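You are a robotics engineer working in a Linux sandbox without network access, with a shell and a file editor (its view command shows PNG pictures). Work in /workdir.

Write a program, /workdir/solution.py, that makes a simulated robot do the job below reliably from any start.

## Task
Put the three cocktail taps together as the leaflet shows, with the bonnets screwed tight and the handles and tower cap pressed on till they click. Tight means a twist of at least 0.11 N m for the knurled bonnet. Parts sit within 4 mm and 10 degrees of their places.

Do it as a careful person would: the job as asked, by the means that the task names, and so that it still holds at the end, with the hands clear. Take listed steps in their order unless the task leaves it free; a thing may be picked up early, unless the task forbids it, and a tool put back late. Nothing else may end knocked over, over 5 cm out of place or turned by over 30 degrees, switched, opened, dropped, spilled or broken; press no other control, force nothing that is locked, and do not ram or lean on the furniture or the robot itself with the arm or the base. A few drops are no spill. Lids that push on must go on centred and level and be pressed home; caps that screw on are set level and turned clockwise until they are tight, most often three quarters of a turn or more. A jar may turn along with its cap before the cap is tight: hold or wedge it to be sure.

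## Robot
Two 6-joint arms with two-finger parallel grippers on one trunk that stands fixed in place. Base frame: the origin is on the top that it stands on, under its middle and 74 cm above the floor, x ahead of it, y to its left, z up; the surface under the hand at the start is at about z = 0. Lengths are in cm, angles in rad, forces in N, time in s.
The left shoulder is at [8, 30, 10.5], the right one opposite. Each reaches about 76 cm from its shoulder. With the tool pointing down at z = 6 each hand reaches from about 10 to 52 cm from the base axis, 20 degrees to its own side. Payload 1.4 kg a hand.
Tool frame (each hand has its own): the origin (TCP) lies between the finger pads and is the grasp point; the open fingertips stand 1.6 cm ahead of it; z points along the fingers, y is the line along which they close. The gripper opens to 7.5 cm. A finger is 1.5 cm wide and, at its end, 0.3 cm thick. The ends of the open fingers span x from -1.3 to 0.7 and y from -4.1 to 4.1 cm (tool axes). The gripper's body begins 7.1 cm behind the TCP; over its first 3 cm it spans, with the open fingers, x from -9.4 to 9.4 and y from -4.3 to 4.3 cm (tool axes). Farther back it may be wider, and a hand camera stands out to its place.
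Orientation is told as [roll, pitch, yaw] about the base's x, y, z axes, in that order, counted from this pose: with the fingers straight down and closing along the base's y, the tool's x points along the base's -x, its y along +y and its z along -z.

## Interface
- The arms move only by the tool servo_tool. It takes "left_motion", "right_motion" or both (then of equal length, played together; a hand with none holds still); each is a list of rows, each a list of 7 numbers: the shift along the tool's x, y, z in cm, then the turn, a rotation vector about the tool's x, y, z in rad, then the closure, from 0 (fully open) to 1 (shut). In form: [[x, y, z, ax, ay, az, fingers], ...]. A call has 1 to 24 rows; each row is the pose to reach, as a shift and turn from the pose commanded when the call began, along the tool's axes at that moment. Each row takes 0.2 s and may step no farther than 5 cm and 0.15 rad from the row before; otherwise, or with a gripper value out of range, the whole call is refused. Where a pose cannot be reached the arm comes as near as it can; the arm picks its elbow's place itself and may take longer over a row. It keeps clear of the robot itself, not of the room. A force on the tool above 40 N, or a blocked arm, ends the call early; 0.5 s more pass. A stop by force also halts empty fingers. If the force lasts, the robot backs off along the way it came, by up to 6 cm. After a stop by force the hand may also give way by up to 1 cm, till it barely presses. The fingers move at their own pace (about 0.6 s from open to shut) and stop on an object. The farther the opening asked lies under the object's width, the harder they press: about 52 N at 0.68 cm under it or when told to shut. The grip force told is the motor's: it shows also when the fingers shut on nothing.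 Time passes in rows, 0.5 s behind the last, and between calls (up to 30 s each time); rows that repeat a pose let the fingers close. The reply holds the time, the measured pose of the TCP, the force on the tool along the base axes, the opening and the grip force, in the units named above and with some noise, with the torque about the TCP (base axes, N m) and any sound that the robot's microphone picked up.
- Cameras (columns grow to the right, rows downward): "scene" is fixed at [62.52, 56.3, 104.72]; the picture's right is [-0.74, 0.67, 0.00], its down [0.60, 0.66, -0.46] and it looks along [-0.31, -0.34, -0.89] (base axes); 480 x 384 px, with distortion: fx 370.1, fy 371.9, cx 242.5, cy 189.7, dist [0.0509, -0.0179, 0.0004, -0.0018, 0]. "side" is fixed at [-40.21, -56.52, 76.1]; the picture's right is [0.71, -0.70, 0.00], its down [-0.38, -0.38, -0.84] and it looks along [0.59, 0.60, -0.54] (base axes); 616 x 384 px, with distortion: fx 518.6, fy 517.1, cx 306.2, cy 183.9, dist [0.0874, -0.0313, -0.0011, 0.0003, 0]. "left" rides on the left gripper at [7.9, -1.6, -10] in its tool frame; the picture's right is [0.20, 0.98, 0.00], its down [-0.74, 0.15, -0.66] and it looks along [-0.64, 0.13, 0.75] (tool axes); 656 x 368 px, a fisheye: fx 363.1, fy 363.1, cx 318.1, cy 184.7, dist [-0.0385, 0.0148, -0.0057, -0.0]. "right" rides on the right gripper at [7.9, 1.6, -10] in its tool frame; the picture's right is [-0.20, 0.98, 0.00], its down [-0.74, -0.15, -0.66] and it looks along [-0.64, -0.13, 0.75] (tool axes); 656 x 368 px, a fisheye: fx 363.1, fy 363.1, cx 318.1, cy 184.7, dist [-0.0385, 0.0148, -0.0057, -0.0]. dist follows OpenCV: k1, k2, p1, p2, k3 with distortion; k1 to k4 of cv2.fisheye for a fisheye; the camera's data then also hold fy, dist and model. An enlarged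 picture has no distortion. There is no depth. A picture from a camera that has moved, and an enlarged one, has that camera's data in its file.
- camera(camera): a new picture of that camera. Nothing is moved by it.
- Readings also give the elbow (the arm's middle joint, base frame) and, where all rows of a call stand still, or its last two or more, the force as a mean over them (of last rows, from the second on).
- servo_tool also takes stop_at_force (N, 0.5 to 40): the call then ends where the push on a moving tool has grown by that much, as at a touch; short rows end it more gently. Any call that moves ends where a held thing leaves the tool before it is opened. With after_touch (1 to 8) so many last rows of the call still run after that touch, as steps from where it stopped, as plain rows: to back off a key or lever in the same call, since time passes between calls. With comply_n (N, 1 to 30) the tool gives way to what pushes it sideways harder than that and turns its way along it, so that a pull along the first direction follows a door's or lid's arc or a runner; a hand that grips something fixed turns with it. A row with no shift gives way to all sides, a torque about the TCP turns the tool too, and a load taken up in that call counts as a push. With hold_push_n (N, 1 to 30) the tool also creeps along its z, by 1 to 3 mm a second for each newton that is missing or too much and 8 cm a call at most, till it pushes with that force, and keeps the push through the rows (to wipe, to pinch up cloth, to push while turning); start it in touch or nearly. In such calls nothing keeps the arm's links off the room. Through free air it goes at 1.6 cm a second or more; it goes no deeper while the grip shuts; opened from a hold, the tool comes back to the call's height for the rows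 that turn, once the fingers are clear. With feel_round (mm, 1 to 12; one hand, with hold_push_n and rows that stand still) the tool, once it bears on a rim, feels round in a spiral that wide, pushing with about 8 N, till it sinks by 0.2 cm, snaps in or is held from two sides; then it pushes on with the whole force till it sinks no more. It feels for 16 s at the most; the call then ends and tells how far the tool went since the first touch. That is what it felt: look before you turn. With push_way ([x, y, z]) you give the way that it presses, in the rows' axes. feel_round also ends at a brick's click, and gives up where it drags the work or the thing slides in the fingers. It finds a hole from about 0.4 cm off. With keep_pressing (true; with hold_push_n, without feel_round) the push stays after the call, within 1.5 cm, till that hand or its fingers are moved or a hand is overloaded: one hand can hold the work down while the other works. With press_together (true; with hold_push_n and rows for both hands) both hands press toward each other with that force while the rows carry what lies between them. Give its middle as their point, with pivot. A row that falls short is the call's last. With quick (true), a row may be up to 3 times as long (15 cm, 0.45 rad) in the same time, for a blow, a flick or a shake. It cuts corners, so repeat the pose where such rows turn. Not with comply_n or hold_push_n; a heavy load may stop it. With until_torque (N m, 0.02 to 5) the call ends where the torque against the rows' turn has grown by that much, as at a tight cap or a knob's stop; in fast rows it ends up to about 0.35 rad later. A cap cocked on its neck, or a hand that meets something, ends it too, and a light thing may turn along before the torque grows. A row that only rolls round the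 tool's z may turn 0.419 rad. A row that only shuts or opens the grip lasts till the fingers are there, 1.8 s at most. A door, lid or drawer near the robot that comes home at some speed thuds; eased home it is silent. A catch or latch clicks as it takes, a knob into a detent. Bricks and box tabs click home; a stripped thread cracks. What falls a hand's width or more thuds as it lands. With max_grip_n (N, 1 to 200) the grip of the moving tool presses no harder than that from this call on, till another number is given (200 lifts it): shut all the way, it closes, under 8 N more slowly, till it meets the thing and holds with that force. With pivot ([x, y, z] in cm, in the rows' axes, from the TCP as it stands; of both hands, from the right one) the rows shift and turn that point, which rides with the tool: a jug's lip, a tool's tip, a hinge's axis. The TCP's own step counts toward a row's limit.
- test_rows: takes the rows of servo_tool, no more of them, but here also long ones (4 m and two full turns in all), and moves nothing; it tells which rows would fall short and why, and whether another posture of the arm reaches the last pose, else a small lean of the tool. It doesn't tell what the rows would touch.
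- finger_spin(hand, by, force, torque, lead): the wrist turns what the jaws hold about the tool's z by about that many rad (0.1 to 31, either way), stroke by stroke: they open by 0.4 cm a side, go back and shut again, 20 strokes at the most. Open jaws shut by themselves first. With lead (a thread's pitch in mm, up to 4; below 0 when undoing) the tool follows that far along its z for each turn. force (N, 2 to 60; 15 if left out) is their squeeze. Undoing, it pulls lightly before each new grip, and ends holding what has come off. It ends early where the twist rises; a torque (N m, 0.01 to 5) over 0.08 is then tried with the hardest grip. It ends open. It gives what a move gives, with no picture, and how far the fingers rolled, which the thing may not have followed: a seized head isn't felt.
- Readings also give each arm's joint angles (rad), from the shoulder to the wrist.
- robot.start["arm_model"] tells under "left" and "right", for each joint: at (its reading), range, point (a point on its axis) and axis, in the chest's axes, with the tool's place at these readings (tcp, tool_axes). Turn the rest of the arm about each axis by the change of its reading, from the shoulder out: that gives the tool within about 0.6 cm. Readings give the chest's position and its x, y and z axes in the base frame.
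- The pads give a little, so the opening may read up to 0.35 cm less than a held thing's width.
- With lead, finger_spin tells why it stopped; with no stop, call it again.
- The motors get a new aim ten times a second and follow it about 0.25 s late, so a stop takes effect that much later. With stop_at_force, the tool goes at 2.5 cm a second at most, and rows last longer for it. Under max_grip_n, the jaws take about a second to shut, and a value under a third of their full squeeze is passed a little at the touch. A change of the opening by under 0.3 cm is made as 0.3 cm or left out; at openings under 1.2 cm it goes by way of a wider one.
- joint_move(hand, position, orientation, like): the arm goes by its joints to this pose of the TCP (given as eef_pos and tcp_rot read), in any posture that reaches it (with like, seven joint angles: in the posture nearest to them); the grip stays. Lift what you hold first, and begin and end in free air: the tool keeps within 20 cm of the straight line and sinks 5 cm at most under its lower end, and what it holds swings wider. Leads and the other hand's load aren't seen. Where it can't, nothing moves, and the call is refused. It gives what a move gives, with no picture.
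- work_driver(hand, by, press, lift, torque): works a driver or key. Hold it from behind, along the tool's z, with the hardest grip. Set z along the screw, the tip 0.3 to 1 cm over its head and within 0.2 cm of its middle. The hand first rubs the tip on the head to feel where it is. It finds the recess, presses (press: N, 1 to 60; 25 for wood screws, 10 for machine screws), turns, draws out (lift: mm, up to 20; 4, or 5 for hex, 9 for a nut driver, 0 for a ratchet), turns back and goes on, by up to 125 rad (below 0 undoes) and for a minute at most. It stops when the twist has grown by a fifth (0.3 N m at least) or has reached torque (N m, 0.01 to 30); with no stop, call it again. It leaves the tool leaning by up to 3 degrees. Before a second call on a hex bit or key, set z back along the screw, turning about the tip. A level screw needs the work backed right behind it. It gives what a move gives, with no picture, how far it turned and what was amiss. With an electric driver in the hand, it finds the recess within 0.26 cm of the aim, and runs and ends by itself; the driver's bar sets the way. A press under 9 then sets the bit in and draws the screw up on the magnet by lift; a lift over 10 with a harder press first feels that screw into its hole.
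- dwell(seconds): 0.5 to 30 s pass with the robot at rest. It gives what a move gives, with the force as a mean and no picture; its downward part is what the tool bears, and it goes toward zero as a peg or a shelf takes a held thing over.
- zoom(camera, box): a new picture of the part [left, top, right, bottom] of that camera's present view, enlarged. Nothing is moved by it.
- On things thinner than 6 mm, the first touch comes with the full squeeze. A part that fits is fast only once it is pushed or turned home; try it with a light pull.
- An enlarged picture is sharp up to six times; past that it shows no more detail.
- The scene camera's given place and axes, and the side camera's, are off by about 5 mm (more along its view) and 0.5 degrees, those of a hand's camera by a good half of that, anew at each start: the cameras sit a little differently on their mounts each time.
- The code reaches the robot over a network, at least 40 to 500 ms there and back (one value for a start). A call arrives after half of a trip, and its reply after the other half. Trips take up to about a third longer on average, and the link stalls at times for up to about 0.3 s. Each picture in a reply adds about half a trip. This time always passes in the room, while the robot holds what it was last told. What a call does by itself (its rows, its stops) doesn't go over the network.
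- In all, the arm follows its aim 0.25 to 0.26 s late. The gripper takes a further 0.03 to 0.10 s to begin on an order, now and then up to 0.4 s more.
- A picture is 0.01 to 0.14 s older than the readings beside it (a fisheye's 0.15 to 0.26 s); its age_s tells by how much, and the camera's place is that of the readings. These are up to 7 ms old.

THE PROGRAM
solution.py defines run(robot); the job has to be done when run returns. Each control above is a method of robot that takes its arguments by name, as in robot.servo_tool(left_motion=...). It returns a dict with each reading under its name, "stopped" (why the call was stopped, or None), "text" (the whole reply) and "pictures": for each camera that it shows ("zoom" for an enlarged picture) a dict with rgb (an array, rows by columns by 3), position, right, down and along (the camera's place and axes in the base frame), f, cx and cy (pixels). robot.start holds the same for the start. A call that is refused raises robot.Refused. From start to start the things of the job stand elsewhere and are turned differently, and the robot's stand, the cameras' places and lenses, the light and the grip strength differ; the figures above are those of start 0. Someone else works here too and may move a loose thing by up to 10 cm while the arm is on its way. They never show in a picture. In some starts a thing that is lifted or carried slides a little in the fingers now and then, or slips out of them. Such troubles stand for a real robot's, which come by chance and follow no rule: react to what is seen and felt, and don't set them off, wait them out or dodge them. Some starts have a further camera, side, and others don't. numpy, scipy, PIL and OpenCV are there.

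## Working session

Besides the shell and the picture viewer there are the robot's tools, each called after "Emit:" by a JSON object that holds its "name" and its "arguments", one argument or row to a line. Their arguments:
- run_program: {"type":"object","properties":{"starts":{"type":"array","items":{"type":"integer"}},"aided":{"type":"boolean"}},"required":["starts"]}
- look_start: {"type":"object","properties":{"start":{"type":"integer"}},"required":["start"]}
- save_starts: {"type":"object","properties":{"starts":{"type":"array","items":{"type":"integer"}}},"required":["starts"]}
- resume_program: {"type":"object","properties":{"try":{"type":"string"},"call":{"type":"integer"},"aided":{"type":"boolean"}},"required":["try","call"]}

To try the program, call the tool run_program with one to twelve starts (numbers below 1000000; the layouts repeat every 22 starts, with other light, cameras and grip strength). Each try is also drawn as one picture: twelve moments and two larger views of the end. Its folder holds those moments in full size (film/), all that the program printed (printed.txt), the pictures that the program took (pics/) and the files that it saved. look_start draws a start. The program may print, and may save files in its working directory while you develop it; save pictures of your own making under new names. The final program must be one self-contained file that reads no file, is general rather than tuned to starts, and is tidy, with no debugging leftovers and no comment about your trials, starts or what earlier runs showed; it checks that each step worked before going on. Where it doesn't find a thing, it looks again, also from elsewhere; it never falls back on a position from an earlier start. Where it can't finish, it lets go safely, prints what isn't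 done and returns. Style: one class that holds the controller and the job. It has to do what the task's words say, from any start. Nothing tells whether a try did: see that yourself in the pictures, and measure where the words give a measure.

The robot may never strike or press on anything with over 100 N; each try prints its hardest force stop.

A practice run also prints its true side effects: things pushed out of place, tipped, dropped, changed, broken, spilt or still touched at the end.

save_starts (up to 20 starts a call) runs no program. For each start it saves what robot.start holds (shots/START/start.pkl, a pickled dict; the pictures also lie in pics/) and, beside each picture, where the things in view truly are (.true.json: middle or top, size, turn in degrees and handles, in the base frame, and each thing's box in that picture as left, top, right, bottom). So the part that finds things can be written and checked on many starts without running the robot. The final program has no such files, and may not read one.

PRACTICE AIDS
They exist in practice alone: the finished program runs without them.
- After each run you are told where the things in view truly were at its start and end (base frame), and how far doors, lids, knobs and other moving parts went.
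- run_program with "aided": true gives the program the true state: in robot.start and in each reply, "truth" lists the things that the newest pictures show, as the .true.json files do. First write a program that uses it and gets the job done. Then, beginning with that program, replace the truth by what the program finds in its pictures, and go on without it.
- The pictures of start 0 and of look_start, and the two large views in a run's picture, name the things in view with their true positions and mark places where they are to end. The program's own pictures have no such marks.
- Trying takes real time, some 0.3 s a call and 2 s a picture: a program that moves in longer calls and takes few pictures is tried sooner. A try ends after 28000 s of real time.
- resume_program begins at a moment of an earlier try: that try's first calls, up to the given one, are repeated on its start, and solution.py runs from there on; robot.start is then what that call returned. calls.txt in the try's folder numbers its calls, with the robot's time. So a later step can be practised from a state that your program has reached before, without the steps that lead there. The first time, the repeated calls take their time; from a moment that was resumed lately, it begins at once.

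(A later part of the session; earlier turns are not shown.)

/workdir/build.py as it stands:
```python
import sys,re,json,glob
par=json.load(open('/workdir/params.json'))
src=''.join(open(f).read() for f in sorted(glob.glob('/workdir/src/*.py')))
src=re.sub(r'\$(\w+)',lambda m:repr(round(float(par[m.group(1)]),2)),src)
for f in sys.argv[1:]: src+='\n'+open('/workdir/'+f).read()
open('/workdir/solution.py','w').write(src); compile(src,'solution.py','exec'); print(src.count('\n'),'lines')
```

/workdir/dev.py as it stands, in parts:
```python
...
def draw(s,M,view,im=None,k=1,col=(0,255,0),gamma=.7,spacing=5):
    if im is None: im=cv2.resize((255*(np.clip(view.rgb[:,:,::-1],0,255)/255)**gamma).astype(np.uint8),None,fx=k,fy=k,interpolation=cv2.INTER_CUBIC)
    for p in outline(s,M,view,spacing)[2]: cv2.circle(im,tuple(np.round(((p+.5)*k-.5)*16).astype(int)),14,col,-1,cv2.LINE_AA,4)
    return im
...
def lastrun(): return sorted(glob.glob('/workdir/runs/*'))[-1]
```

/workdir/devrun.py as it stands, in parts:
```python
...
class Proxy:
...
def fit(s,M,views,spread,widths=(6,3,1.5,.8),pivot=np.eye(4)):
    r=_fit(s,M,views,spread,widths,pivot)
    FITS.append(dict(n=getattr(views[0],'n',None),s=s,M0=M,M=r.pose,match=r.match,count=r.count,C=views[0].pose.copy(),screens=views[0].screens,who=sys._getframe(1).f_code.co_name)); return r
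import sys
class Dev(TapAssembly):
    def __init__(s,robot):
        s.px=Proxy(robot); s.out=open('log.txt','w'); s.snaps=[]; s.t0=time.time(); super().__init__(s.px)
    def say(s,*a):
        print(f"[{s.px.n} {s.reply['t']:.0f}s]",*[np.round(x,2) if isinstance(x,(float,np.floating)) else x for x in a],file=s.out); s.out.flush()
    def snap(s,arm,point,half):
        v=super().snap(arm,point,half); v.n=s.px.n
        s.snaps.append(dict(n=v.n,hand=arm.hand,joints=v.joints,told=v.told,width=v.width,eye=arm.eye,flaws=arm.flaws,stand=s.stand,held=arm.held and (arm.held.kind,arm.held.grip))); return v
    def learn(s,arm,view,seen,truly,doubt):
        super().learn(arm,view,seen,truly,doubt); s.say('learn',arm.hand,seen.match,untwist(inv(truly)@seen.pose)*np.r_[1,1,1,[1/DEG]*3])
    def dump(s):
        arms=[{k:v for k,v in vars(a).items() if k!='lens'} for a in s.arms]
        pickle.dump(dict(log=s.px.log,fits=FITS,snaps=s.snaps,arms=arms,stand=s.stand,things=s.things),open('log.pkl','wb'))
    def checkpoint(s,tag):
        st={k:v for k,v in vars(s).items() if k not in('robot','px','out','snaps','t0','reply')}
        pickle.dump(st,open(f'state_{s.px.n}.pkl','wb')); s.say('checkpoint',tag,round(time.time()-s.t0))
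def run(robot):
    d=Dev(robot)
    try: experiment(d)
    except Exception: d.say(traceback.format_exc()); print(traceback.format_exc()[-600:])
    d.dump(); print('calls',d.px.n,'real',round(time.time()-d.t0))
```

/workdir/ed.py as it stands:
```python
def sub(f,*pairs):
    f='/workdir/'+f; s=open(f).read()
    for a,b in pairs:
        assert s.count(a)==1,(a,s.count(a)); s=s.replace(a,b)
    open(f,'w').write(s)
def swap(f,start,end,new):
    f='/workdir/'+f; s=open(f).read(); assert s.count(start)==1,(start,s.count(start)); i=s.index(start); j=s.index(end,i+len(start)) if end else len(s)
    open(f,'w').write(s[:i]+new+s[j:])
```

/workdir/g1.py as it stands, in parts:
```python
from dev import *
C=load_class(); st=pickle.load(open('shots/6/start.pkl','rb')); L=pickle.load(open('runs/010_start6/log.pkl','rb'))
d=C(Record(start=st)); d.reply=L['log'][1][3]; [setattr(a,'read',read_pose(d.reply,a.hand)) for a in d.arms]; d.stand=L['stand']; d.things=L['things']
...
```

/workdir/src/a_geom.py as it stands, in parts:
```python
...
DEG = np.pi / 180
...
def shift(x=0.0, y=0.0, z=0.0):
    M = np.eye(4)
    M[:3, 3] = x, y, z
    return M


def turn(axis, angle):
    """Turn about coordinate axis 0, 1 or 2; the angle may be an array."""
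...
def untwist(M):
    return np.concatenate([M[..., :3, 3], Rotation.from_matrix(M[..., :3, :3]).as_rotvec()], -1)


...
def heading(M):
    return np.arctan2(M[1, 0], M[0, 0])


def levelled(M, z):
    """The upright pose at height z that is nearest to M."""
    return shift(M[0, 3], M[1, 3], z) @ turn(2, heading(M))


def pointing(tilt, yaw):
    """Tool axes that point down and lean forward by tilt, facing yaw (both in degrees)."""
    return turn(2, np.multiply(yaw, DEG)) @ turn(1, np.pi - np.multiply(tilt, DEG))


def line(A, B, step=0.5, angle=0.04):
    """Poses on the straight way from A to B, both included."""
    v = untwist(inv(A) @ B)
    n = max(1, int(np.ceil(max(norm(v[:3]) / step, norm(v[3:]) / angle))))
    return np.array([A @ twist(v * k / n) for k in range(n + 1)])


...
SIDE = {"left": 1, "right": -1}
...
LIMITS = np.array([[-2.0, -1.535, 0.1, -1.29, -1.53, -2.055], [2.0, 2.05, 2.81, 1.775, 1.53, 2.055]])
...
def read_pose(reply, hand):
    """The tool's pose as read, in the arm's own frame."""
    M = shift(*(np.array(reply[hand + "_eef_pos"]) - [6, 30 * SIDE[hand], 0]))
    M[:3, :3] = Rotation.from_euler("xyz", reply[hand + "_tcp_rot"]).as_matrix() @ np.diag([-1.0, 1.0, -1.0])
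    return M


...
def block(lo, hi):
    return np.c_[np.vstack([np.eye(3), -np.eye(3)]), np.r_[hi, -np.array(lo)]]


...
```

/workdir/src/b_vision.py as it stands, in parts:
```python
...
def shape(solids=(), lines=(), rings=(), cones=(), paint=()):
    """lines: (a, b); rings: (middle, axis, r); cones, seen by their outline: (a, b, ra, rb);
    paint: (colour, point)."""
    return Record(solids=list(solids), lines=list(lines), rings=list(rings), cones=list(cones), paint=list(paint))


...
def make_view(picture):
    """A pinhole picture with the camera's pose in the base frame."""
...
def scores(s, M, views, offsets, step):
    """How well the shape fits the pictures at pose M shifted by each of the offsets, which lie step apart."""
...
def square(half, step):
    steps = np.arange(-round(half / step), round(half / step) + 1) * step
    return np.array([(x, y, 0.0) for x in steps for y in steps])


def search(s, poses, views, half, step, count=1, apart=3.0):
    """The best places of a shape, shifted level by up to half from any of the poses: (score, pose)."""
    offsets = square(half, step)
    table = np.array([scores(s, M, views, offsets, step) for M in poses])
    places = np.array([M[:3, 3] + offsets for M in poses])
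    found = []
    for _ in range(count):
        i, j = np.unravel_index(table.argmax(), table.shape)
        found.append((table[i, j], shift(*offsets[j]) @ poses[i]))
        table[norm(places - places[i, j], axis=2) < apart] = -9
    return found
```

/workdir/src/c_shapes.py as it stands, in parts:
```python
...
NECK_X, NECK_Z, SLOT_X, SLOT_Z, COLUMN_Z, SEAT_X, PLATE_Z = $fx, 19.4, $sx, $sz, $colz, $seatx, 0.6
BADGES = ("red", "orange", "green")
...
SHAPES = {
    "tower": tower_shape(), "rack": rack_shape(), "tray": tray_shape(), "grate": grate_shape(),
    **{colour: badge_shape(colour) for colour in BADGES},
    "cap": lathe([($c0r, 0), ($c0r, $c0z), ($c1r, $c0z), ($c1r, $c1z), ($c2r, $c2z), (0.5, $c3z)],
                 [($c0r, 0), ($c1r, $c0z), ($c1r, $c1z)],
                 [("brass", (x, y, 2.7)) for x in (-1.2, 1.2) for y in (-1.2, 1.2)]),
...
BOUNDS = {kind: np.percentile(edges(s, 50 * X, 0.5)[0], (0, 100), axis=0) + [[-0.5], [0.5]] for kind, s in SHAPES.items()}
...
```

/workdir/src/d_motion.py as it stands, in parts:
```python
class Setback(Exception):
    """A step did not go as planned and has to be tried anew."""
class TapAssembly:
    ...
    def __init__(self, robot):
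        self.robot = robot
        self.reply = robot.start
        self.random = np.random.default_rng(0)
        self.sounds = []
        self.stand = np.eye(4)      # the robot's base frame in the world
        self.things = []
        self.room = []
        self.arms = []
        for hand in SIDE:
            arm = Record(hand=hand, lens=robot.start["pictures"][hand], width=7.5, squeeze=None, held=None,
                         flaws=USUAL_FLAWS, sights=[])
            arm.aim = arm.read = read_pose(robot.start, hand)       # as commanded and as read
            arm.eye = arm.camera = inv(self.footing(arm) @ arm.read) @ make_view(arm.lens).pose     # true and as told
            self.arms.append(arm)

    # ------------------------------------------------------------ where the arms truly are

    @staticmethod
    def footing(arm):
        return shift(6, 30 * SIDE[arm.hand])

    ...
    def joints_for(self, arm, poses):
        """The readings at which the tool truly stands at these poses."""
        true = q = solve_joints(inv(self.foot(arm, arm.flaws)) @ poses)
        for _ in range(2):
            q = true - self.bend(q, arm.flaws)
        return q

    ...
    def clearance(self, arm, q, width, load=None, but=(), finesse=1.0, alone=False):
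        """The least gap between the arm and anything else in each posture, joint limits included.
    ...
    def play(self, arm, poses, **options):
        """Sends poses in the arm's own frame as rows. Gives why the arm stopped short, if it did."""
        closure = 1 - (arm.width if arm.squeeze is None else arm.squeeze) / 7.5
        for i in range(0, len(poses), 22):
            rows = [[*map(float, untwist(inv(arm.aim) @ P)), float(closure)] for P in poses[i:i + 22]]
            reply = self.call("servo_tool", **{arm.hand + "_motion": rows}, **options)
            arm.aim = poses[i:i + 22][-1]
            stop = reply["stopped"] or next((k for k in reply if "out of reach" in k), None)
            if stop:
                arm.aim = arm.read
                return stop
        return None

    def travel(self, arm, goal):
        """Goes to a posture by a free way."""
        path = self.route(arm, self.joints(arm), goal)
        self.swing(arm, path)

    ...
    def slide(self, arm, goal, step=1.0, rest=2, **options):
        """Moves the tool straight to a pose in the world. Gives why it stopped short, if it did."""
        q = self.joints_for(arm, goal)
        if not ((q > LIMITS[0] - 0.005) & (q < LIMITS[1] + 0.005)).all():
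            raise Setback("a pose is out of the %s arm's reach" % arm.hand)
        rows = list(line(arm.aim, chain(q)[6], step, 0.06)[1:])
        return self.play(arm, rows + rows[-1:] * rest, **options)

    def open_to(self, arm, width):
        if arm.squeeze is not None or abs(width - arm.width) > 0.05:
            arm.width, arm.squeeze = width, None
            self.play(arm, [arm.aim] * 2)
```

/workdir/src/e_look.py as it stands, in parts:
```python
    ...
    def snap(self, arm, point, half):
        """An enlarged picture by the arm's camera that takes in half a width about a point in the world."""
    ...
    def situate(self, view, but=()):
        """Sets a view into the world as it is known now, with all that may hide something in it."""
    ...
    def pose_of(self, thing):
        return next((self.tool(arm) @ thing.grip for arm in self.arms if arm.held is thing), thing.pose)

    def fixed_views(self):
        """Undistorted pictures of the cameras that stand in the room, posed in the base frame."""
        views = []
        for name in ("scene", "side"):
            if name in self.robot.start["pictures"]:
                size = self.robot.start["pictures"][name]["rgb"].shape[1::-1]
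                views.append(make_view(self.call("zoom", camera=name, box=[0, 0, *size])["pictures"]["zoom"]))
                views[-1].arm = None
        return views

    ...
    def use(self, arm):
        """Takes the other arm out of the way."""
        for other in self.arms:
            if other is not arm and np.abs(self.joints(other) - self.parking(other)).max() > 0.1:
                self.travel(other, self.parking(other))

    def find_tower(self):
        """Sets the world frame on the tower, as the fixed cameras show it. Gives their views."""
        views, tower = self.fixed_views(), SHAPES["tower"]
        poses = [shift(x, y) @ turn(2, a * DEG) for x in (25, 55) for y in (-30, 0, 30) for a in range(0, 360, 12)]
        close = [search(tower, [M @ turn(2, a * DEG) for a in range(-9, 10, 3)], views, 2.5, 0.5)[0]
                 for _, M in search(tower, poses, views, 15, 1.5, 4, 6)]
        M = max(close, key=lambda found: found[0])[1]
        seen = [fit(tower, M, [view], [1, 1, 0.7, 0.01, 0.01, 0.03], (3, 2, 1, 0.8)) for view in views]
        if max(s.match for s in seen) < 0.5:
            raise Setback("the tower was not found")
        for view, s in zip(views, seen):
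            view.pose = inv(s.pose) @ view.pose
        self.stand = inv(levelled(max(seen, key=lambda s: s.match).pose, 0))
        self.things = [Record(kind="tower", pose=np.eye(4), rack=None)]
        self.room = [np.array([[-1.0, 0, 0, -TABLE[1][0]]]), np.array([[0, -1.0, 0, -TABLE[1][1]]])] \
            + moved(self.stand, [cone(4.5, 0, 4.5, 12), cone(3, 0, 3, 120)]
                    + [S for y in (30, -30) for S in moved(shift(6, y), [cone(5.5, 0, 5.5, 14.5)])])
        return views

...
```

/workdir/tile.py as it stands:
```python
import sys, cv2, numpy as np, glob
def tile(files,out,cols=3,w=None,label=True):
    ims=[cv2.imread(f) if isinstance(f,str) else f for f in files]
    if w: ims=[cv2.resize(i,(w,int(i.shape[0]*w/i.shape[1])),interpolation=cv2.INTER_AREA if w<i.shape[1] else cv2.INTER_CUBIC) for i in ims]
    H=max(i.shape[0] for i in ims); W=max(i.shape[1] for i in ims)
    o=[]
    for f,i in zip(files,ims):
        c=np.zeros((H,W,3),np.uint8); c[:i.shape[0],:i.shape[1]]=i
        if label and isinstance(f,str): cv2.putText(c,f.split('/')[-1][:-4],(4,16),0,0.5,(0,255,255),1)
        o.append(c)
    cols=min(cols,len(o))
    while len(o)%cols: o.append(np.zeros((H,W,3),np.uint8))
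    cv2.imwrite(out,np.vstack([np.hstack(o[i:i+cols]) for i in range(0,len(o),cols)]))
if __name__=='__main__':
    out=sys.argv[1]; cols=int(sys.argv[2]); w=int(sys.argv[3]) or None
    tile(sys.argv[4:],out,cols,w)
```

```bash
cd /workdir; cat > src/f_work.py <<'E'

    # ------------------------------------------------------------ taking things

    def freedom(self, arm, poses, width, but, lifts):
        """Rates tool poses by the room about the arm, there and with the hand raised and drawn back."""
        q = self.joints_for(arm, np.array([shift(z=up) @ poses @ shift(z=-back) for up, back in lifts]))
        rating = np.full(len(poses), -9.0)
        ok = ((q > LIMITS[0] + 0.03) & (q < LIMITS[1] - 0.03)).all((0, 2))
        if ok.any():
            gap = self.clearance(arm, q[:, ok].reshape(-1, 6), width, but=but, finesse=12, alone=True)
            strain = np.square(2 * (q[0, ok] - LIMITS.mean(0)) / (LIMITS[1] - LIMITS[0])) @ [0.2, 0.2, 0.2, 0, 0.5, 0.4]
            gap = gap.reshape(len(lifts), -1).min(0)
            rating[ok] = np.where(gap > 0.3, 1 + np.minimum(gap, 2.5) - 0.5 * strain, gap - 0.3)
        return rating

    def best_pose(self, arm, thing, at, hold, lifts):
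        """Of the tool poses that hold a thing at a place in the same way, the best: (rating, pose)."""
        part = PARTS[thing.kind]
        poses = at @ turn(2, np.arange(part.turns) * 2 * np.pi / part.turns) @ hold
        rating = self.freedom(arm, poses, part.opening, [thing], lifts)
        return rating.max(), poses[rating.argmax()]

    def choose_grip(self, thing, goal):
        """The arm and the hold (the tool's pose in the thing's frame) that suit both the thing and its goal."""
        part, options = PARTS[thing.kind], []
        for arm, (cost, hold) in product(self.arms, part.holds):
            take, _ = self.best_pose(arm, thing, thing.pose, hold, [(0, 0), (3, 3), (part.rise, 0)])
            if take > 0:
                put, _ = self.best_pose(arm, thing, goal, hold, [(0, 0), (part.depth + 1.5, 0), (1, 3)])
                options.append((min(take, put) + 0.2 * max(take, put) - cost, put, arm, hold))
        _, put, arm, hold = max(options, key=lambda option: option[0], default=(0, 0, None, None))
        if put <= 0:
            raise Setback("no arm can carry the %s to its place" % thing.kind)
        return arm, hold

    def inspect(self, arm, thing, reach):
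        """Looks closely at a standing thing. Gives its fit."""
        lo, hi = BOUNDS[thing.kind]
        middle = shift(*(lo + hi) / 2)
        view = self.situate(self.snap(arm, (thing.pose @ middle)[:3, 3], norm(hi - lo) / 2 + reach), [thing])
        yaws = (0,) if PARTS[thing.kind].turns > 2 else (-4, 0, 4)
        return track(SHAPES[thing.kind], [thing.pose @ turn(2, a * DEG) for a in yaws], view, reach,
                     [1, 1, 0.3, 0.01, 0.01, 0.1 if len(yaws) > 1 else 1e-4], middle, level=True)

    def fetch(self, arm, thing, hold):
        part = PARTS[thing.kind]
        self.use(arm)
        self.open_to(arm, part.opening)
        _, pose = self.best_pose(arm, thing, thing.pose, hold, [(0, 0), (3, 3), (part.rise, 0)])
        hold = inv(thing.pose) @ pose
        self.travel(arm, self.joints_for(arm, shift(z=3) @ pose @ shift(z=-3)))
        seen = self.inspect(arm, thing, 1.5)
        if seen.match < 0.5:
            raise Setback("the %s is not where it was" % thing.kind)
        pose = seen.pose @ hold
        self.approach(arm, pose, (1.2, 0.5, 0), 0.08)
        thing.grip = inv(self.tool(arm)) @ seen.pose
        self.grasp(arm, part.width, part.squeeze)
        arm.held = thing
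        self.slide(arm, shift(z=part.rise) @ self.tool(arm), step=0.6)

    def approach(self, arm, pose, heights, tolerance):
        """Comes down on a pose in stages, each of which takes out what the joints' friction left over."""
        for height in heights:
            self.slide(arm, shift(z=height) @ pose, step=0.7)
        for _ in range(3):
            off = self.tool(arm)[:3, 3] - pose[:3, 3] - Z * heights[-1]
            if norm(off * [1, 1, 0.6]) < tolerance:
                return
            self.slide(arm, shift(z=heights[-1]) @ pose)

    def grasp(self, arm, width, squeeze):
        arm.squeeze = 0.0
        self.play(arm, [arm.read] * 3, max_grip_n=squeeze)
        if not -0.45 < self.reply[arm.hand + "_width"] - width < 0.25:
            raise Setback("the fingers closed on %.1f cm, not on %.1f cm" % (self.reply[arm.hand + "_width"], width))

    # ------------------------------------------------------------ placing things

    def measure_grip(self, arm):
        """Finds from a picture how the thing lies in the hand."""
        thing = arm.held
        lo, hi = BOUNDS[thing.kind]
        middle, pose = shift(*(lo + hi) / 2), self.pose_of(thing)
        view = self.situate(self.snap(arm, (pose @ middle)[:3, 3], norm(hi - lo) / 2), [thing])
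        tool = self.tool(arm)
        seen = track(SHAPES[thing.kind], [pose], view, 0.4, [0.2, 0.1, 0.2, 0.02, 0.04, 0.01],
                     inv(thing.grip) @ shift(z=1))
        if seen.match < 0.5:
            raise Setback("the %s does not show in the hand" % thing.kind)
        thing.grip = inv(tool) @ seen.pose

    def sight_place(self, arm, point):
        """Gives the tower's pose as this arm sees it from close by a point."""
        view = self.situate(self.snap(arm, point, 10), self.things[:1])
        seen = track(SHAPES["tower"], [np.eye(4)], view, 0.8, [0.5] * 3 + [0.015] * 3, shift(*point))
        if seen.match < 0.6:
            raise Setback("the tower does not show as it should")
        return seen.pose

    def hover(self, arm, goal):
        """Brings the held thing just over its goal. Gives the tool's pose with the thing at its goal."""
        thing = arm.held
        part = PARTS[thing.kind]
        _, pose = self.best_pose(arm, thing, goal, inv(thing.grip), [(0, 0), (part.depth + 1.5, 0), (1, 3)])
        goal = pose @ thing.grip
        self.travel(arm, self.joints_for(arm, shift(z=part.depth + 1.5) @ pose))
        self.measure_grip(arm)
        self.slide(arm, shift(z=part.depth + 0.8) @ goal @ inv(thing.grip), step=0.4)
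        pose = self.sight_place(arm, goal[:3, 3] + Z * part.depth) @ goal @ inv(thing.grip)
        self.approach(arm, pose, (part.depth + 0.5, part.depth + 0.25), 0.06)
        return pose

    def press(self, arm, force, **options):
        """Pushes straight down with a force."""
        return self.play(arm, [arm.read] * 4, hold_push_n=force, push_way=[*map(float, -self.tool(arm)[2, :3])],
                         **options)

    def release(self, arm, pose):
        thing, arm.held = arm.held, None
        thing.pose = pose
        self.open_to(arm, PARTS[thing.kind].opening)
        self.slide(arm, shift(z=1) @ self.tool(arm) @ shift(z=-3.5))
E
python3 - <<'E'
from ed import *
swap('src/b_vision.py','def search(s,',None,'''def search(s, poses, views, offsets, step, count=1, apart=3.0):
    """The best places of a shape, shifted from any of the poses by any of the offsets: (score, pose)."""
    table = np.array([scores(s, M, views, offsets, step) for M in poses])
    places = np.array([M[:3, 3] + offsets for M in poses])
    found = []
    for _ in range(count):
        i, j = np.unravel_index(table.argmax(), table.shape)
        found.append((table[i, j], shift(*offsets[j]) @ poses[i]))
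        table[norm(places - places[i, j], axis=2) < apart] = -9
    return found


def track(s, poses, view, reach, spread, pivot, level=False):
    """Fits a shape that lies within reach of one of the poses, shifted level or else across the view."""
    ray = (poses[0] @ pivot)[:3, 3] - view.pose[:3, 3]
    scale = view.f / norm(ray)
    step = max(reach / 14, 3 / scale)
    offsets = square(reach, step)
    if not level:
        across = np.cross(ray, view.pose[:3, 0])
        offsets = offsets[:, :2] @ [v / norm(v) for v in (across, np.cross(ray, across))]
    starts = [M for _, M in search(s, poses, [view], offsets, step, 3, 2.5 * step)]
    widths = np.geomspace(0.9 * step * scale, 0.9, 6)
    return max((fit(s, M, [view], spread, widths, pivot) for M in starts), key=lambda seen: seen.match)
''')
sub('src/e_look.py',("views, 2.5, 0.5)[0]","views, square(2.5, 0.5), 0.5)[0]"),("views, 15, 1.5, 4, 6)","views, square(15, 1.5), 1.5, 4, 6)"),
 ('''        for name in ("scene", "side"):
            if name in self.robot.start["pictures"]:
                size = self.robot.start["pictures"][name]["rgb"].shape[1::-1]
                views.append(make_view(self.call("zoom", camera=name, box=[0, 0, *size])["pictures"]["zoom"]))
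                views[-1].arm = None
''','''        for name, size in self.fixed.items():
            views.append(make_view(self.call("zoom", camera=name, box=[0, 0, *size])["pictures"]["zoom"]))
            views[-1].arm = None
'''))
sub('src/d_motion.py',('''        self.things = []
''','''        self.fixed = {name: picture["rgb"].shape[1::-1]
                      for name, picture in robot.start["pictures"].items() if name not in SIDE}
        self.things = []
'''),('''            arm.aim = arm.read = read_pose(robot.start, hand)       # as commanded and as read
''','''            arm.read = read_pose(robot.start, hand)
'''),('''        for i in range(0, len(poses), 22):
            rows = [[*map(float, untwist(inv(arm.aim) @ P)), float(closure)] for P in poses[i:i + 22]]
            reply = self.call("servo_tool", **{arm.hand + "_motion": rows}, **options)
            arm.aim = poses[i:i + 22][-1]
            stop = reply["stopped"] or next((k for k in reply if "out of reach" in k), None)
            if stop:
                arm.aim = arm.read
                return stop
''','''        aim = arm.read
        for i in range(0, len(poses), 24):
            rows = [[*map(float, untwist(inv(aim) @ P)), float(closure)] for P in poses[i:i + 24]]
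            reply = self.call("servo_tool", **{arm.hand + "_motion": rows}, **options)
            aim = poses[i:i + 24][-1]
            stop = reply["stopped"] or next((k for k in reply if "out of reach" in k), None)
            if stop:
                return stop
'''),("line(arm.aim, chain","line(arm.read, chain"),("self.play(arm, [arm.aim] * 2)","self.play(arm, [arm.read] * 2)"))
open('src/c_shapes.py','a').write('''

def holds(height, point, tilts, best, yaws=(0,), y=0.0):
    """Ways to hold a thing, with the tool's point (x, z) on its axis at a height: (cost, tool pose)."""
    return [(0.03 * abs(tilt - best), shift(0, y, height) @ pointing(tilt, yaw) @ shift(-point[0], 0, -point[1]))
            for tilt in tilts for yaw in yaws]


def part(holds, width, squeeze, rise, depth, turns=36):
    """width: between the fingers; rise: lifts it free; depth: how far it goes in; turns: its symmetry."""
    return Record(holds=holds, width=width, opening=min(width + 2.2, 7.5), squeeze=squeeze, rise=rise, depth=depth,
                  turns=turns)


PARTS = {
    "cap": part(holds(0.9, (0.2, 1.5), range(10, 50, 5), 20), 5.4, 60, 3, 0.85),
    "lever": part(holds(2.5, (0.1, 1.5), range(15, 60, 5), 25), 0.8, 40, 3, 1.5),
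    "bush": part(holds(0.38, (0.2, 1.5), range(15, 50, 5), 25), 1.9, 25, 3, 3.2),
    "bonnet": part(holds(0.5, (0.2, 1.5), range(15, 50, 5), 25), 2.9, 40, 3, 3.6),
    "handle": part(holds(5.2, (0.0, 1.4), range(25, 70, 5), 35), 2.36, 60, 4, 1.5),
    **{colour: part(holds(3.8, (0.0, 1.5), range(15, 60, 5), 30, (90, -90)), 0.7, 40, 3.5, 1.3, 1)
       for colour in BADGES},
}
''')
sub('devrun.py',('''        s.px=Proxy(robot); s.out=open('log.txt','w'); s.snaps=[]; s.t0=time.time(); super().__init__(s.px)
''','''        s.px=Proxy(robot); s.out=open('log.txt','w'); s.snaps=[]; s.t0=time.time()
        if STATE:
            import glob
            f=glob.glob('/workdir/runs/%03d_*/state_%d.pkl'%STATE)[0]
            s.fixed={'scene':(480,384),'side':(616,384)}
            vars(s).update(pickle.load(open(f,'rb'))); s.robot=s.px; s.px.n=STATE[1]; s.call('dwell',seconds=.5)
        else: super().__init__(s.px)
    def truth(s,name):
        T=[t for t in next(e[3]['truth'] for e in s.px.log[::-1] if e[3].get('truth')) if name in t['name']]
        return [(s.stand@shift(*t['centre'][:2],t['foot_top_z'][0])@turn(2,(t['yaw']+90)*DEG),t) for t in T]
    def call(s,name,**kw):
        r=super().call(name,**kw)
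        if name!='zoom':
            x=[l for l in r['text'].split('\\n') if not l.startswith(('left_','right_','chest','t:')) and 'joints allow' not in l]
            if x: s.say('   >',{k:v for k,v in kw.items() if 'motion' not in k},x)
        return r
    def off(s,arm,pose,tag=''):
        T=s.tool(arm); s.say(tag,'off mm',((T[:3,3]-pose[:3,3])*10).round(1),'deg',(untwist(T@inv(pose))[3:]/DEG).round(1),'F',s.reply[arm.hand+'_wrist_force'],'T',s.reply[arm.hand+'_ft_torque'],'w',s.reply[arm.hand+'_width'],s.reply[arm.hand+'_gripper_force'])
    def approach(s,arm,pose,heights,tolerance):
        super().approach(arm,pose,heights,tolerance); s.off(arm,pose,'approach')
'''),('''import sys
class Dev''','''_track=track
def track(s,poses,view,*a,**k):
    n=len(FITS); r=_track(s,poses,view,*a,**k); del FITS[n:]; who=sys._getframe(1).f_code.co_name
    FITS.append(dict(n=getattr(view,'n',None),s=s,M0=poses[len(poses)//2],M=r.pose,match=r.match,count=r.count,C=view.pose.copy(),screens=view.screens,who=who))
    M0=poses[len(poses)//2]@a[2]; M=r.pose@a[2]
    if DEV: DEV[0].say(who,'match',r.match,r.count,'moved mm',((M[:3,3]-M0[:3,3])*10).round(1),'deg',(untwist(M@inv(M0))[3:]/DEG).round(1))
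    return r
import sys
DEV=[]; STATE=None
class Dev'''),("    d=Dev(robot)\n","    d=Dev(robot); DEV.append(d)\n"))
E
cat > x2.py <<'E'
STATE=(11,29)
NAMES={'drip tray':'tray','drip grate':'grate','negroni':'red','spritz':'orange','mojito':'green','lever':'lever','bush':'bush','bonnet':'bonnet','handle':'handle','cap':'cap'}
def from_truth(d):
    d.room=d.room[:-2]+[block((12,2,0),(40,56,31))]
    for n,k in NAMES.items():
        for M,t in d.truth(n): d.things.append(Record(kind=k,pose=M))
    R=[t for t in d.things if t.kind=='red'][0].pose
    d.things.append(Record(kind='rack',pose=levelled(R,0))); d.things.append(Record(kind='handle',pose=R@shift(5.2,-7)))
    d.things.append(Record(kind='bonnet',pose=d.stand@shift(23.6,-22.3)))
def experiment(d):
    from_truth(d)
    for t in d.things: d.say(t.kind,t.pose[:3,3],heading(t.pose)/DEG)
    thing=[t for t in d.things if t.kind=='lever'][0]
    goal=shift(NECK_X,7.8,NECK_Z-1.5)
    arm,hold=d.choose_grip(thing,goal); d.say(arm.hand,np.arccos(-hold[2,2])/DEG)
    d.fetch(arm,thing,hold); d.off(arm,d.tool(arm),'lifted')
    d.checkpoint('lever held')
    pose=d.hover(arm,goal)
    d.checkpoint('lever over')
    d.snap(arm,goal[:3,3]+2*Z,3)
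    d.slide(arm,shift(z=-.3)@pose,step=.25,stop_at_force=8); d.off(arm,pose,'down')
    d.snap(arm,goal[:3,3]+2*Z,3)
    d.press(arm,10,feel_round=3); d.off(arm,pose,'felt')
    d.snap(arm,goal[:3,3]+2*Z,3)
    d.release(arm,goal)
    d.snap(arm,goal[:3,3]+2*Z,4)
    d.checkpoint('lever in')
    d.say(d.truth('lever'))
E
python3 build.py devrun.py x2.py
```

```text
1131 lines
```

Emit:
{"name": "resume_program", "arguments": {
  "try": "011_start6",
  "call": 29,
  "aided": true
}}

```text
start 6: the program ran to its end; ended at 121 s after 25 calls; force stops 0; side effects: none; picture: runs/012_start6/film.png
truly, at the start (base frame, cm): drip tray middle [22.4, 43.2, 1.1], turned -107.0 degrees; drip grate middle [37.2, 42.0, 1.6], turned -97.0 degrees; negroni badge middle [40.6, -21.6, 4.7], turned -99.0 degrees; valve lever middle [36.5, -13.9, 2.8], turned -99.0 degrees; nylon bush middle [29.1, -11.8, 0.5], turned -92.0 degrees; spritz badge middle [39.5, -28.5, 4.7], turned -99.0 degrees; valve lever middle [35.4, -20.8, 2.8], turned -99.0 degrees; nylon bush middle [12.0, -11.4, 0.5], turned -74.0 degrees; mojito badge middle [41.7, -14.7, 4.7], turned -99.0 degrees; valve lever middle [34.4, -27.7, 2.8], turned -99.0 degrees; nylon bush middle [24.8, -26.9, 0.5], turned -80.0 degrees; tower cap middle [48.1, 35.6, 1.5], turned -78.0 degrees; knurled bonnet middle [15.3, -6.5, 1.1], turned -101.0 degrees; tap handle middle [46.8, -15.5, 5.5], turned -99.0 degrees; knurled bonnet middle [17.1, -24.2, 1.1], turned -96.0 degrees; tap handle middle [45.7, -22.4, 5.5], turned -99.0 degrees
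truly, at the end (base frame, cm): drip tray middle [22.4, 43.2, 1.1], turned -107.0 degrees; drip grate middle [37.2, 42.0, 1.6], turned -97.0 degrees; negroni badge middle [40.6, -21.6, 4.7], turned -99.0 degrees; valve lever middle [29.3, 18.3, 20.1], turned -67.0 degrees; nylon bush middle [29.1, -11.8, 0.5], turned -92.0 degrees; spritz badge middle [39.5, -28.5, 4.7], turned -99.0 degrees; valve lever middle [35.5, -20.8, 2.8], turned -99.0 degrees; nylon bush middle [12.0, -11.4, 0.5], turned -74.0 degrees; mojito badge middle [41.7, -14.7, 4.7], turned -99.0 degrees; valve lever middle [34.4, -27.7, 2.8], turned -99.0 degrees; nylon bush middle [24.8, -26.9, 0.5], turned -80.0 degrees; tower cap middle [48.1, 35.6, 1.5], turned -78.0 degrees; knurled bonnet middle [15.3, -6.5, 1.1], turned -101.0 degrees; tap handle middle [46.8, -15.5, 5.5], turned -99.0 degrees; knurled bonnet middle [17.1, -24.2, 1.1], turned -96.0 degrees; tap handle middle [45.7, -22.4, 5.5], turned -99.0 degrees
calls 54 real 49
```

```bash
cd /workdir; cat > show.py <<'E'
import sys
from dev import *
def pics(run):
    L=pickle.load(open(run+'/log.pkl','rb')); zs=[e[0] for e in L['log'] if e[1]=='zoom']
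    fs=sorted(glob.glob(run+'/pics/*_zoom.png'))[-len(zs):]
    return L,dict(zip(zs,fs))
def load(f):
    j=json.load(open(f[:-4]+'.json')); j['rgb']=cv2.imread(f)[:,:,::-1]; v=make_view(j); return v
if __name__=='__main__':
    a=sys.argv[1:]; run=lastrun()
    if a and a[0].startswith('r'): run=glob.glob('/workdir/runs/%03d*'%int(a[0][1:]))[0] if '_' not in a[0] else '/workdir/runs/'+a[0][1:]; a=a[1:]
    cols=3; w=520; raw=False
    while a and a[0][0] in 'cwx':
        if a[0][0]=='c': cols=int(a[0][1:])
        elif a[0][0]=='w': w=int(a[0][1:])
        else: raw=True
        a=a[1:]
    L,P=pics(run); ims=[]; want=[]
    for x in a:
        if '-' in x: lo,hi=map(int,x.split('-')); want+=[n for n in P if lo<=n<=hi]
        else: want.append(int(x))
    for n in (want or P):
        v=load(P[n]); k=w/max(v.size); im=cv2.resize((255*(cv2.imread(P[n])/255)**.75).astype(np.uint8),None,fx=k,fy=k,interpolation=cv2.INTER_AREA if k<1 else cv2.INTER_CUBIC); t=str(n)
        for F in L['fits']:
            if F['n']==n and not raw:
                v.pose=F['C']; v.screens=F['screens']; draw(F['s'],F['M'],v,im,k,spacing=7/k,col=(0,255,0) if F['match']>.6 else (0,0,255)); t+=' %s %.2f'%(F['who'][:7],F['match'])
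        cv2.putText(im,t[:60],(4,16),0,.5,(0,255,255),1); ims.append(im)
    tile(ims,'/workdir/view/a.png',cols)
E
cat runs/012_start6/log.txt | cut -c1-400; python3 show.py
```

```text
[30 67s] tower [0. 0. 0.] 0.0
[30 67s] tray [-16.17  31.53   0.  ] -17.09
[30 67s] grate [-1.37 30.3   0.  ] -7.09
[30 67s] red [  1.94 -33.3    1.4 ] -9.09
[30 67s] orange [  0.83 -40.2    1.4 ] -9.09
[30 67s] green [  3.05 -26.4    1.4 ] -9.09
[30 67s] lever [ -2.15 -25.59   0.5 ] -9.09
[30 67s] lever [ -3.26 -32.49   0.5 ] -9.09
[30 67s] lever [ -4.27 -39.39   0.5 ] -9.09
[30 67s] bush [ -9.55 -23.48   0.  ] -2.09
[30 67s] bush [-26.65 -23.06   0.  ] 15.91
[30 67s] bush [-13.87 -38.58   0.  ] 9.91
[30 67s] bonnet [-23.34 -18.16   0.  ] -11.09
[30 67s] bonnet [-21.57 -35.87   0.  ] -6.09
[30 67s] handle [  8.14 -27.21   1.4 ] -9.09
[30 67s] handle [  7.03 -34.11   1.4 ] -9.09
[30 67s] cap [ 9.52 23.89  0.  ] 11.91
[30 67s] rack [  1.94 -33.3    0.  ] -9.09
[30 67s] handle [  5.96 -41.03   1.4 ] -9.09
[30 67s] bonnet [-15.07 -33.98   0.  ] -0.09
[30 67s] left 25.0
[35 78s] inspect match 0.71 135 moved mm [-6.4 12.7  0.6] deg [-0.  -0.2 -0. ]
[38 84s] approach off mm [0.  0.1 0.2] deg [ 0.2 -0.3  0. ] F [2.2, -2.5, 0.5] T [0.0, 0.04, 0.01] w 2.96 0.0
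[40 88s] lifted off mm [0. 0. 0.] deg [-0.  0. -0.] F [-2.9, 4.2, -1.8] T [-0.01, -0.04, 0.02] w 0.7 44.4
[40 88s] checkpoint lever held 14
[42 92s] measure_grip match 0.7 177 moved mm [-0.7  0.9 -1. ] deg [ 0.4 -0.2  0.1]
[44 94s] sight_place match 0.81 537 moved mm [ 1.3  0.9 -0.7] deg [ 0.1 -0.1  0.3]
[46 97s] approach off mm [-0.1 -0.3 17. ] deg [-0.1 -0.1  0.2] F [1.3, 0.0, 1.7] T [0.03, 0.02, -0.02] w 0.7 43.7
[46 97s] checkpoint lever over 25
[48 100s]    > {'stop_at_force': 8} ["stopped in row 11 (left hand): the force on the tool changed by as much as was asked; the commanded pose now lies on the row's line, as far along as the tool got"]
[48 100s] down off mm [-0.3 -0.4 -0.7] deg [-0.1 -0.2  0.2] F [-0.2, 0.5, -0.6] T [-0.03, -0.02, -0.01] w 0.7 43.8
[50 117s]    > {'hold_push_n': 10, 'push_way': [0.4297186783980751, -0.002102406633875385, 0.9029603741705157], 'feel_round': 3} ['the left tool went since the first touch: [0.05, 0.05, 0.0]']
[50 117s] felt off mm [ 0.4  0.9 -1.4] deg [-1.1 -0.4 -0.5] F [-4.8, 2.1, 9.8] T [-0.01, 0.03, 0.02] w 0.68 44.2
[54 121s] checkpoint lever in 49
[54 121s] [(array([[ 0.92, -0.39,  0.  , -9.31],
       [ 0.39,  0.92,  0.  ,  6.62],
       [ 0.  ,  0.  ,  1.  , 17.8 ],
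       [ 0.  ,  0.  ,  0.  ,  1.  ]]), {'name': 'valve lever', 'centre': [29.3, 18.3, 20.1], 'size': [1.3, 1.3, 4.6], 'yaw': -67.0, 'tilt': 0, 'foot_top_z': [17.8, 22.4]}), (array([[  0.99,   0.16,   0.  ,  -3.16],
       [ -0.16,   0.99,   0.  , -32.49],
       [  0.  ,   0.  ,   1.  ,   0.5 ],
       [  0.  ,   0.  ,   0.  ,   1.  ]]), {'name': 'valve lever', 'centre': [35.5, -20.8, 2.8], 'size': [1.3, 1.3, 4.6], 'yaw': -99.0, 'tilt': 0, 'foot_top_z': [0.5, 5.1]}), (array([[  0.99,   0.16,   0.  ,  -4.27],
       [ -0.16,   0.99,   0.  , -39.39],
       [  0.  ,   0.  ,   1.  ,   0.5 ],
       [  0.  ,   0.  ,   0.  ,   1.  ]]), {'name': 'valve lever', 'centre': [34.4, -27.7, 2.8], 'size': [1.3, 1.3, 4.6], 'yaw': -99.0, 'tilt': 0, 'foot_top_z': [0.5, 5.1]})]
```

View /workdir/view/a.png

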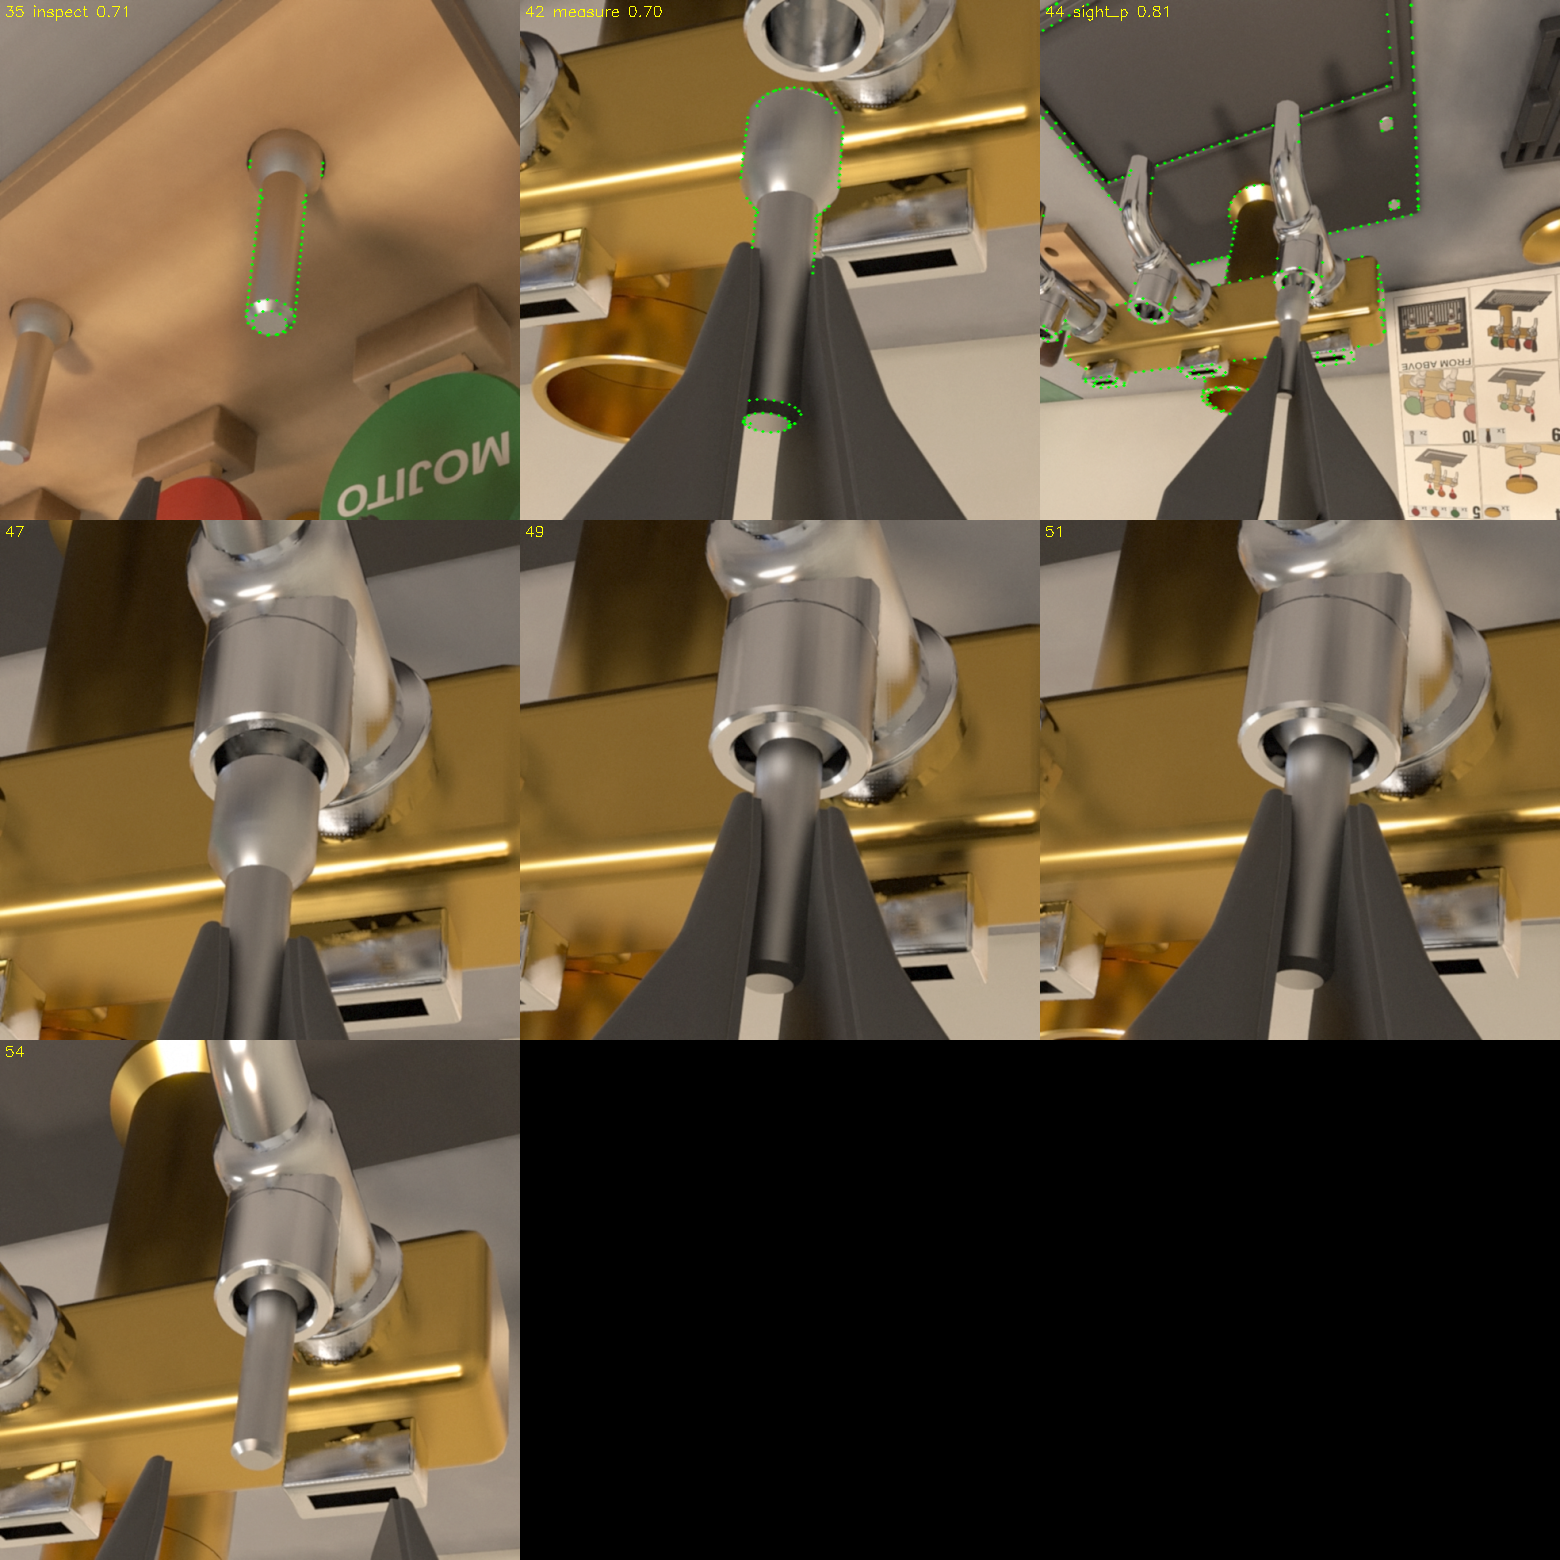

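```bash
cd /workdir; cat >> devrun.py <<'E'
NAMES={'drip tray':'tray','drip grate':'grate','negroni':'red','spritz':'orange','mojito':'green','lever':'lever','bush':'bush','bonnet':'bonnet','handle':'handle','cap':'cap'}
def tower_truth(d,zmin=15):
    T=next(e[3]['truth'] for e in d.px.log[::-1] if e[3].get('truth'))
    d.say('TRUTH',[(t['name'].split()[-1],t['centre'],t['foot_top_z'],t['yaw'],t['tilt']) for t in T if t['centre'][2]>zmin])
def pick_of(d,kind,i=0): return [t for t in d.things if t.kind==kind and t.pose[2,3]<10][i]
def carry(d,thing,goal):
    arm,hold=d.choose_grip(thing,goal); d.say(thing.kind,arm.hand,np.arccos(-hold[2,2])/DEG)
    d.fetch(arm,thing,hold); d.off(arm,d.tool(arm),'lifted'); d.checkpoint('held')
    pose=d.hover(arm,goal); d.checkpoint('over'); return arm,pose
E
cat > x2.py <<'E'
STATE=(12,54)
def experiment(d):
    for t in d.things[1:]:
        if t.pose[2,3]<10: t.pose=shift(-.7,1.2)@t.pose
    [t for t in d.things if t.kind=='lever'][0].pose=shift(NECK_X,7.8,17.8)
    goal=shift(NECK_X,7.8,NECK_Z); PARTS['bush'].depth=3.0
    arm,pose=carry(d,pick_of(d,'bush'),goal)
    d.snap(arm,goal[:3,3]+2*Z,3)
    d.slide(arm,shift(z=-.3)@pose,step=.25,stop_at_force=8); d.off(arm,pose,'down')
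    d.snap(arm,goal[:3,3]+2*Z,3)
    if d.tool(arm)[2,3]-pose[2,3]>.4: d.press(arm,10,feel_round=3); d.off(arm,pose,'felt')
    d.release(arm,goal); d.snap(arm,goal[:3,3]+1*Z,4); tower_truth(d)
    goal=shift(NECK_X,7.8,18.6); PARTS['bonnet'].depth=3.8
    arm,pose=carry(d,pick_of(d,'bonnet'),goal)
    d.snap(arm,goal[:3,3]+3*Z,3)
    d.slide(arm,shift(z=-.3)@pose,step=.25,stop_at_force=8); d.off(arm,pose,'down')
    d.snap(arm,goal[:3,3]+2*Z,3); tower_truth(d)
    d.checkpoint('bonnet on')
E
python3 build.py devrun.py x2.py
```

```text
1130 lines
```

Emit:
{"name": "resume_program", "arguments": {
  "try": "012_start6",
  "call": 54,
  "aided": true
}}

```text
start 6: the program ran to its end; ended at 146 s after 12 calls; force stops 0; side effects: taps seal1 is still touched; picture: runs/013_start6/film.png
truly, at the start (base frame, cm): drip tray middle [22.4, 43.2, 1.1], turned -107.0 degrees; drip grate middle [37.2, 42.0, 1.6], turned -97.0 degrees; negroni badge middle [40.6, -21.6, 4.7], turned -99.0 degrees; valve lever middle [36.5, -13.9, 2.8], turned -99.0 degrees; nylon bush middle [29.1, -11.8, 0.5], turned -92.0 degrees; spritz badge middle [39.5, -28.5, 4.7], turned -99.0 degrees; valve lever middle [35.4, -20.8, 2.8], turned -99.0 degrees; nylon bush middle [12.0, -11.4, 0.5], turned -74.0 degrees; mojito badge middle [41.7, -14.7, 4.7], turned -99.0 degrees; valve lever middle [34.4, -27.7, 2.8], turned -99.0 degrees; nylon bush middle [24.8, -26.9, 0.5], turned -80.0 degrees; tower cap middle [48.1, 35.6, 1.5], turned -78.0 degrees; knurled bonnet middle [15.3, -6.5, 1.1], turned -101.0 degrees; tap handle middle [46.8, -15.5, 5.5], turned -99.0 degrees; knurled bonnet middle [17.1, -24.2, 1.1], turned -96.0 degrees; tap handle middle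 [45.7, -22.4, 5.5], turned -99.0 degrees
truly, at the end (base frame, cm): drip tray middle [22.4, 43.2, 1.1], turned -107.0 degrees; drip grate middle [37.2, 42.0, 1.6], turned -97.0 degrees; negroni badge middle [40.6, -21.6, 4.7], turned -99.0 degrees; valve lever middle [29.3, 18.3, 20.1], turned -66.0 degrees; nylon bush middle [29.5, 18.2, 24.6], turned -50.0 degrees; spritz badge middle [39.5, -28.5, 4.7], turned -99.0 degrees; valve lever middle [35.5, -20.8, 2.8], turned -99.0 degrees; nylon bush middle [12.0, -11.4, 0.5], turned -74.0 degrees; mojito badge middle [41.7, -14.7, 4.7], turned -99.0 degrees; valve lever middle [34.4, -27.7, 2.8], turned -99.0 degrees; nylon bush middle [24.8, -26.9, 0.5], turned -80.0 degrees; tower cap middle [48.1, 35.6, 1.5], turned -78.0 degrees; knurled bonnet middle [15.3, -6.5, 1.1], turned -101.0 degrees; tap handle middle [46.8, -15.5, 5.5], turned -99.0 degrees; knurled bonnet middle [17.1, -24.2, 1.1], turned -96.0 degrees; tap handle middle [45.7, -22.4, 5.5], turned -99.0 degrees
:
  File "solution.py", line 1100, in run
    try: experiment(d)
         ~~~~~~~~~~^^^
  File "solution.py", line 1119, in experiment
    arm,pose=carry(d,pick_of(d,'bush'),goal)
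             ~~~~~^^^^^^^^^^^^^^^^^^^^^^^^^^
  File "solution.py", line 1111, in carry
    pose=d.hover(arm,goal); d.checkpoint('over'); return arm,pose
  File "solution.py", line 1023, in hover
    self.measure_grip(arm)
    ~~~~~~~~~~~~~~~~~^^^^^
  File "solution.py", line 1005, in measure_grip
    raise Setback("the %s does not show in the hand" % thing.kind)
<run_path>.Setback: the bush does not show in the hand

calls 66 real 23
```

```bash
cd /workdir; cat $(ls -d runs/* | tail -1)/log.txt | cut -c1-330; python3 show.py c4 w440
```

```text
[55 122s] bush left 25.0
[59 131s] inspect match 0.73 222 moved mm [1.  2.3 1. ] deg [-0.1  0.1 -0. ]
[62 136s] approach off mm [0.  0.6 0.1] deg [-0.2  0.1  0.2] F [-0.8, 1.1, 1.2] T [0.0, 0.02, 0.03] w 4.1 0.2
[64 140s] lifted off mm [0. 0. 0.] deg [-0. -0.  0.] F [0.8, 0.1, -1.4] T [-0.03, -0.02, -0.02] w 1.72 23.2
[64 140s] checkpoint held 15
[66 146s] measure_grip match 0.49 277 moved mm [-0.1  0.5  0.7] deg [-0.5 -2.5  0.3]
[66 146s] Traceback (most recent call last):
  File "solution.py", line 1100, in run
    try: experiment(d)
         ~~~~~~~~~~^^^
  File "solution.py", line 1119, in experiment
    arm,pose=carry(d,pick_of(d,'bush'),goal)
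             ~~~~~^^^^^^^^^^^^^^^^^^^^^^^^^^
  File "solution.py", line 1111, in carry
    pose=d.hover(arm,goal); d.checkpoint('over'); return arm,pose
  File "solution.py", line 1023, in hover
    self.measure_grip(arm)
    ~~~~~~~~~~~~~~~~~^^^^^
  File "solution.py", line 1005, in measure_grip
    raise Setback("the %s does not show in the hand" % thing.kind)
<run_path>.Setback: the bush does not show in the hand
```

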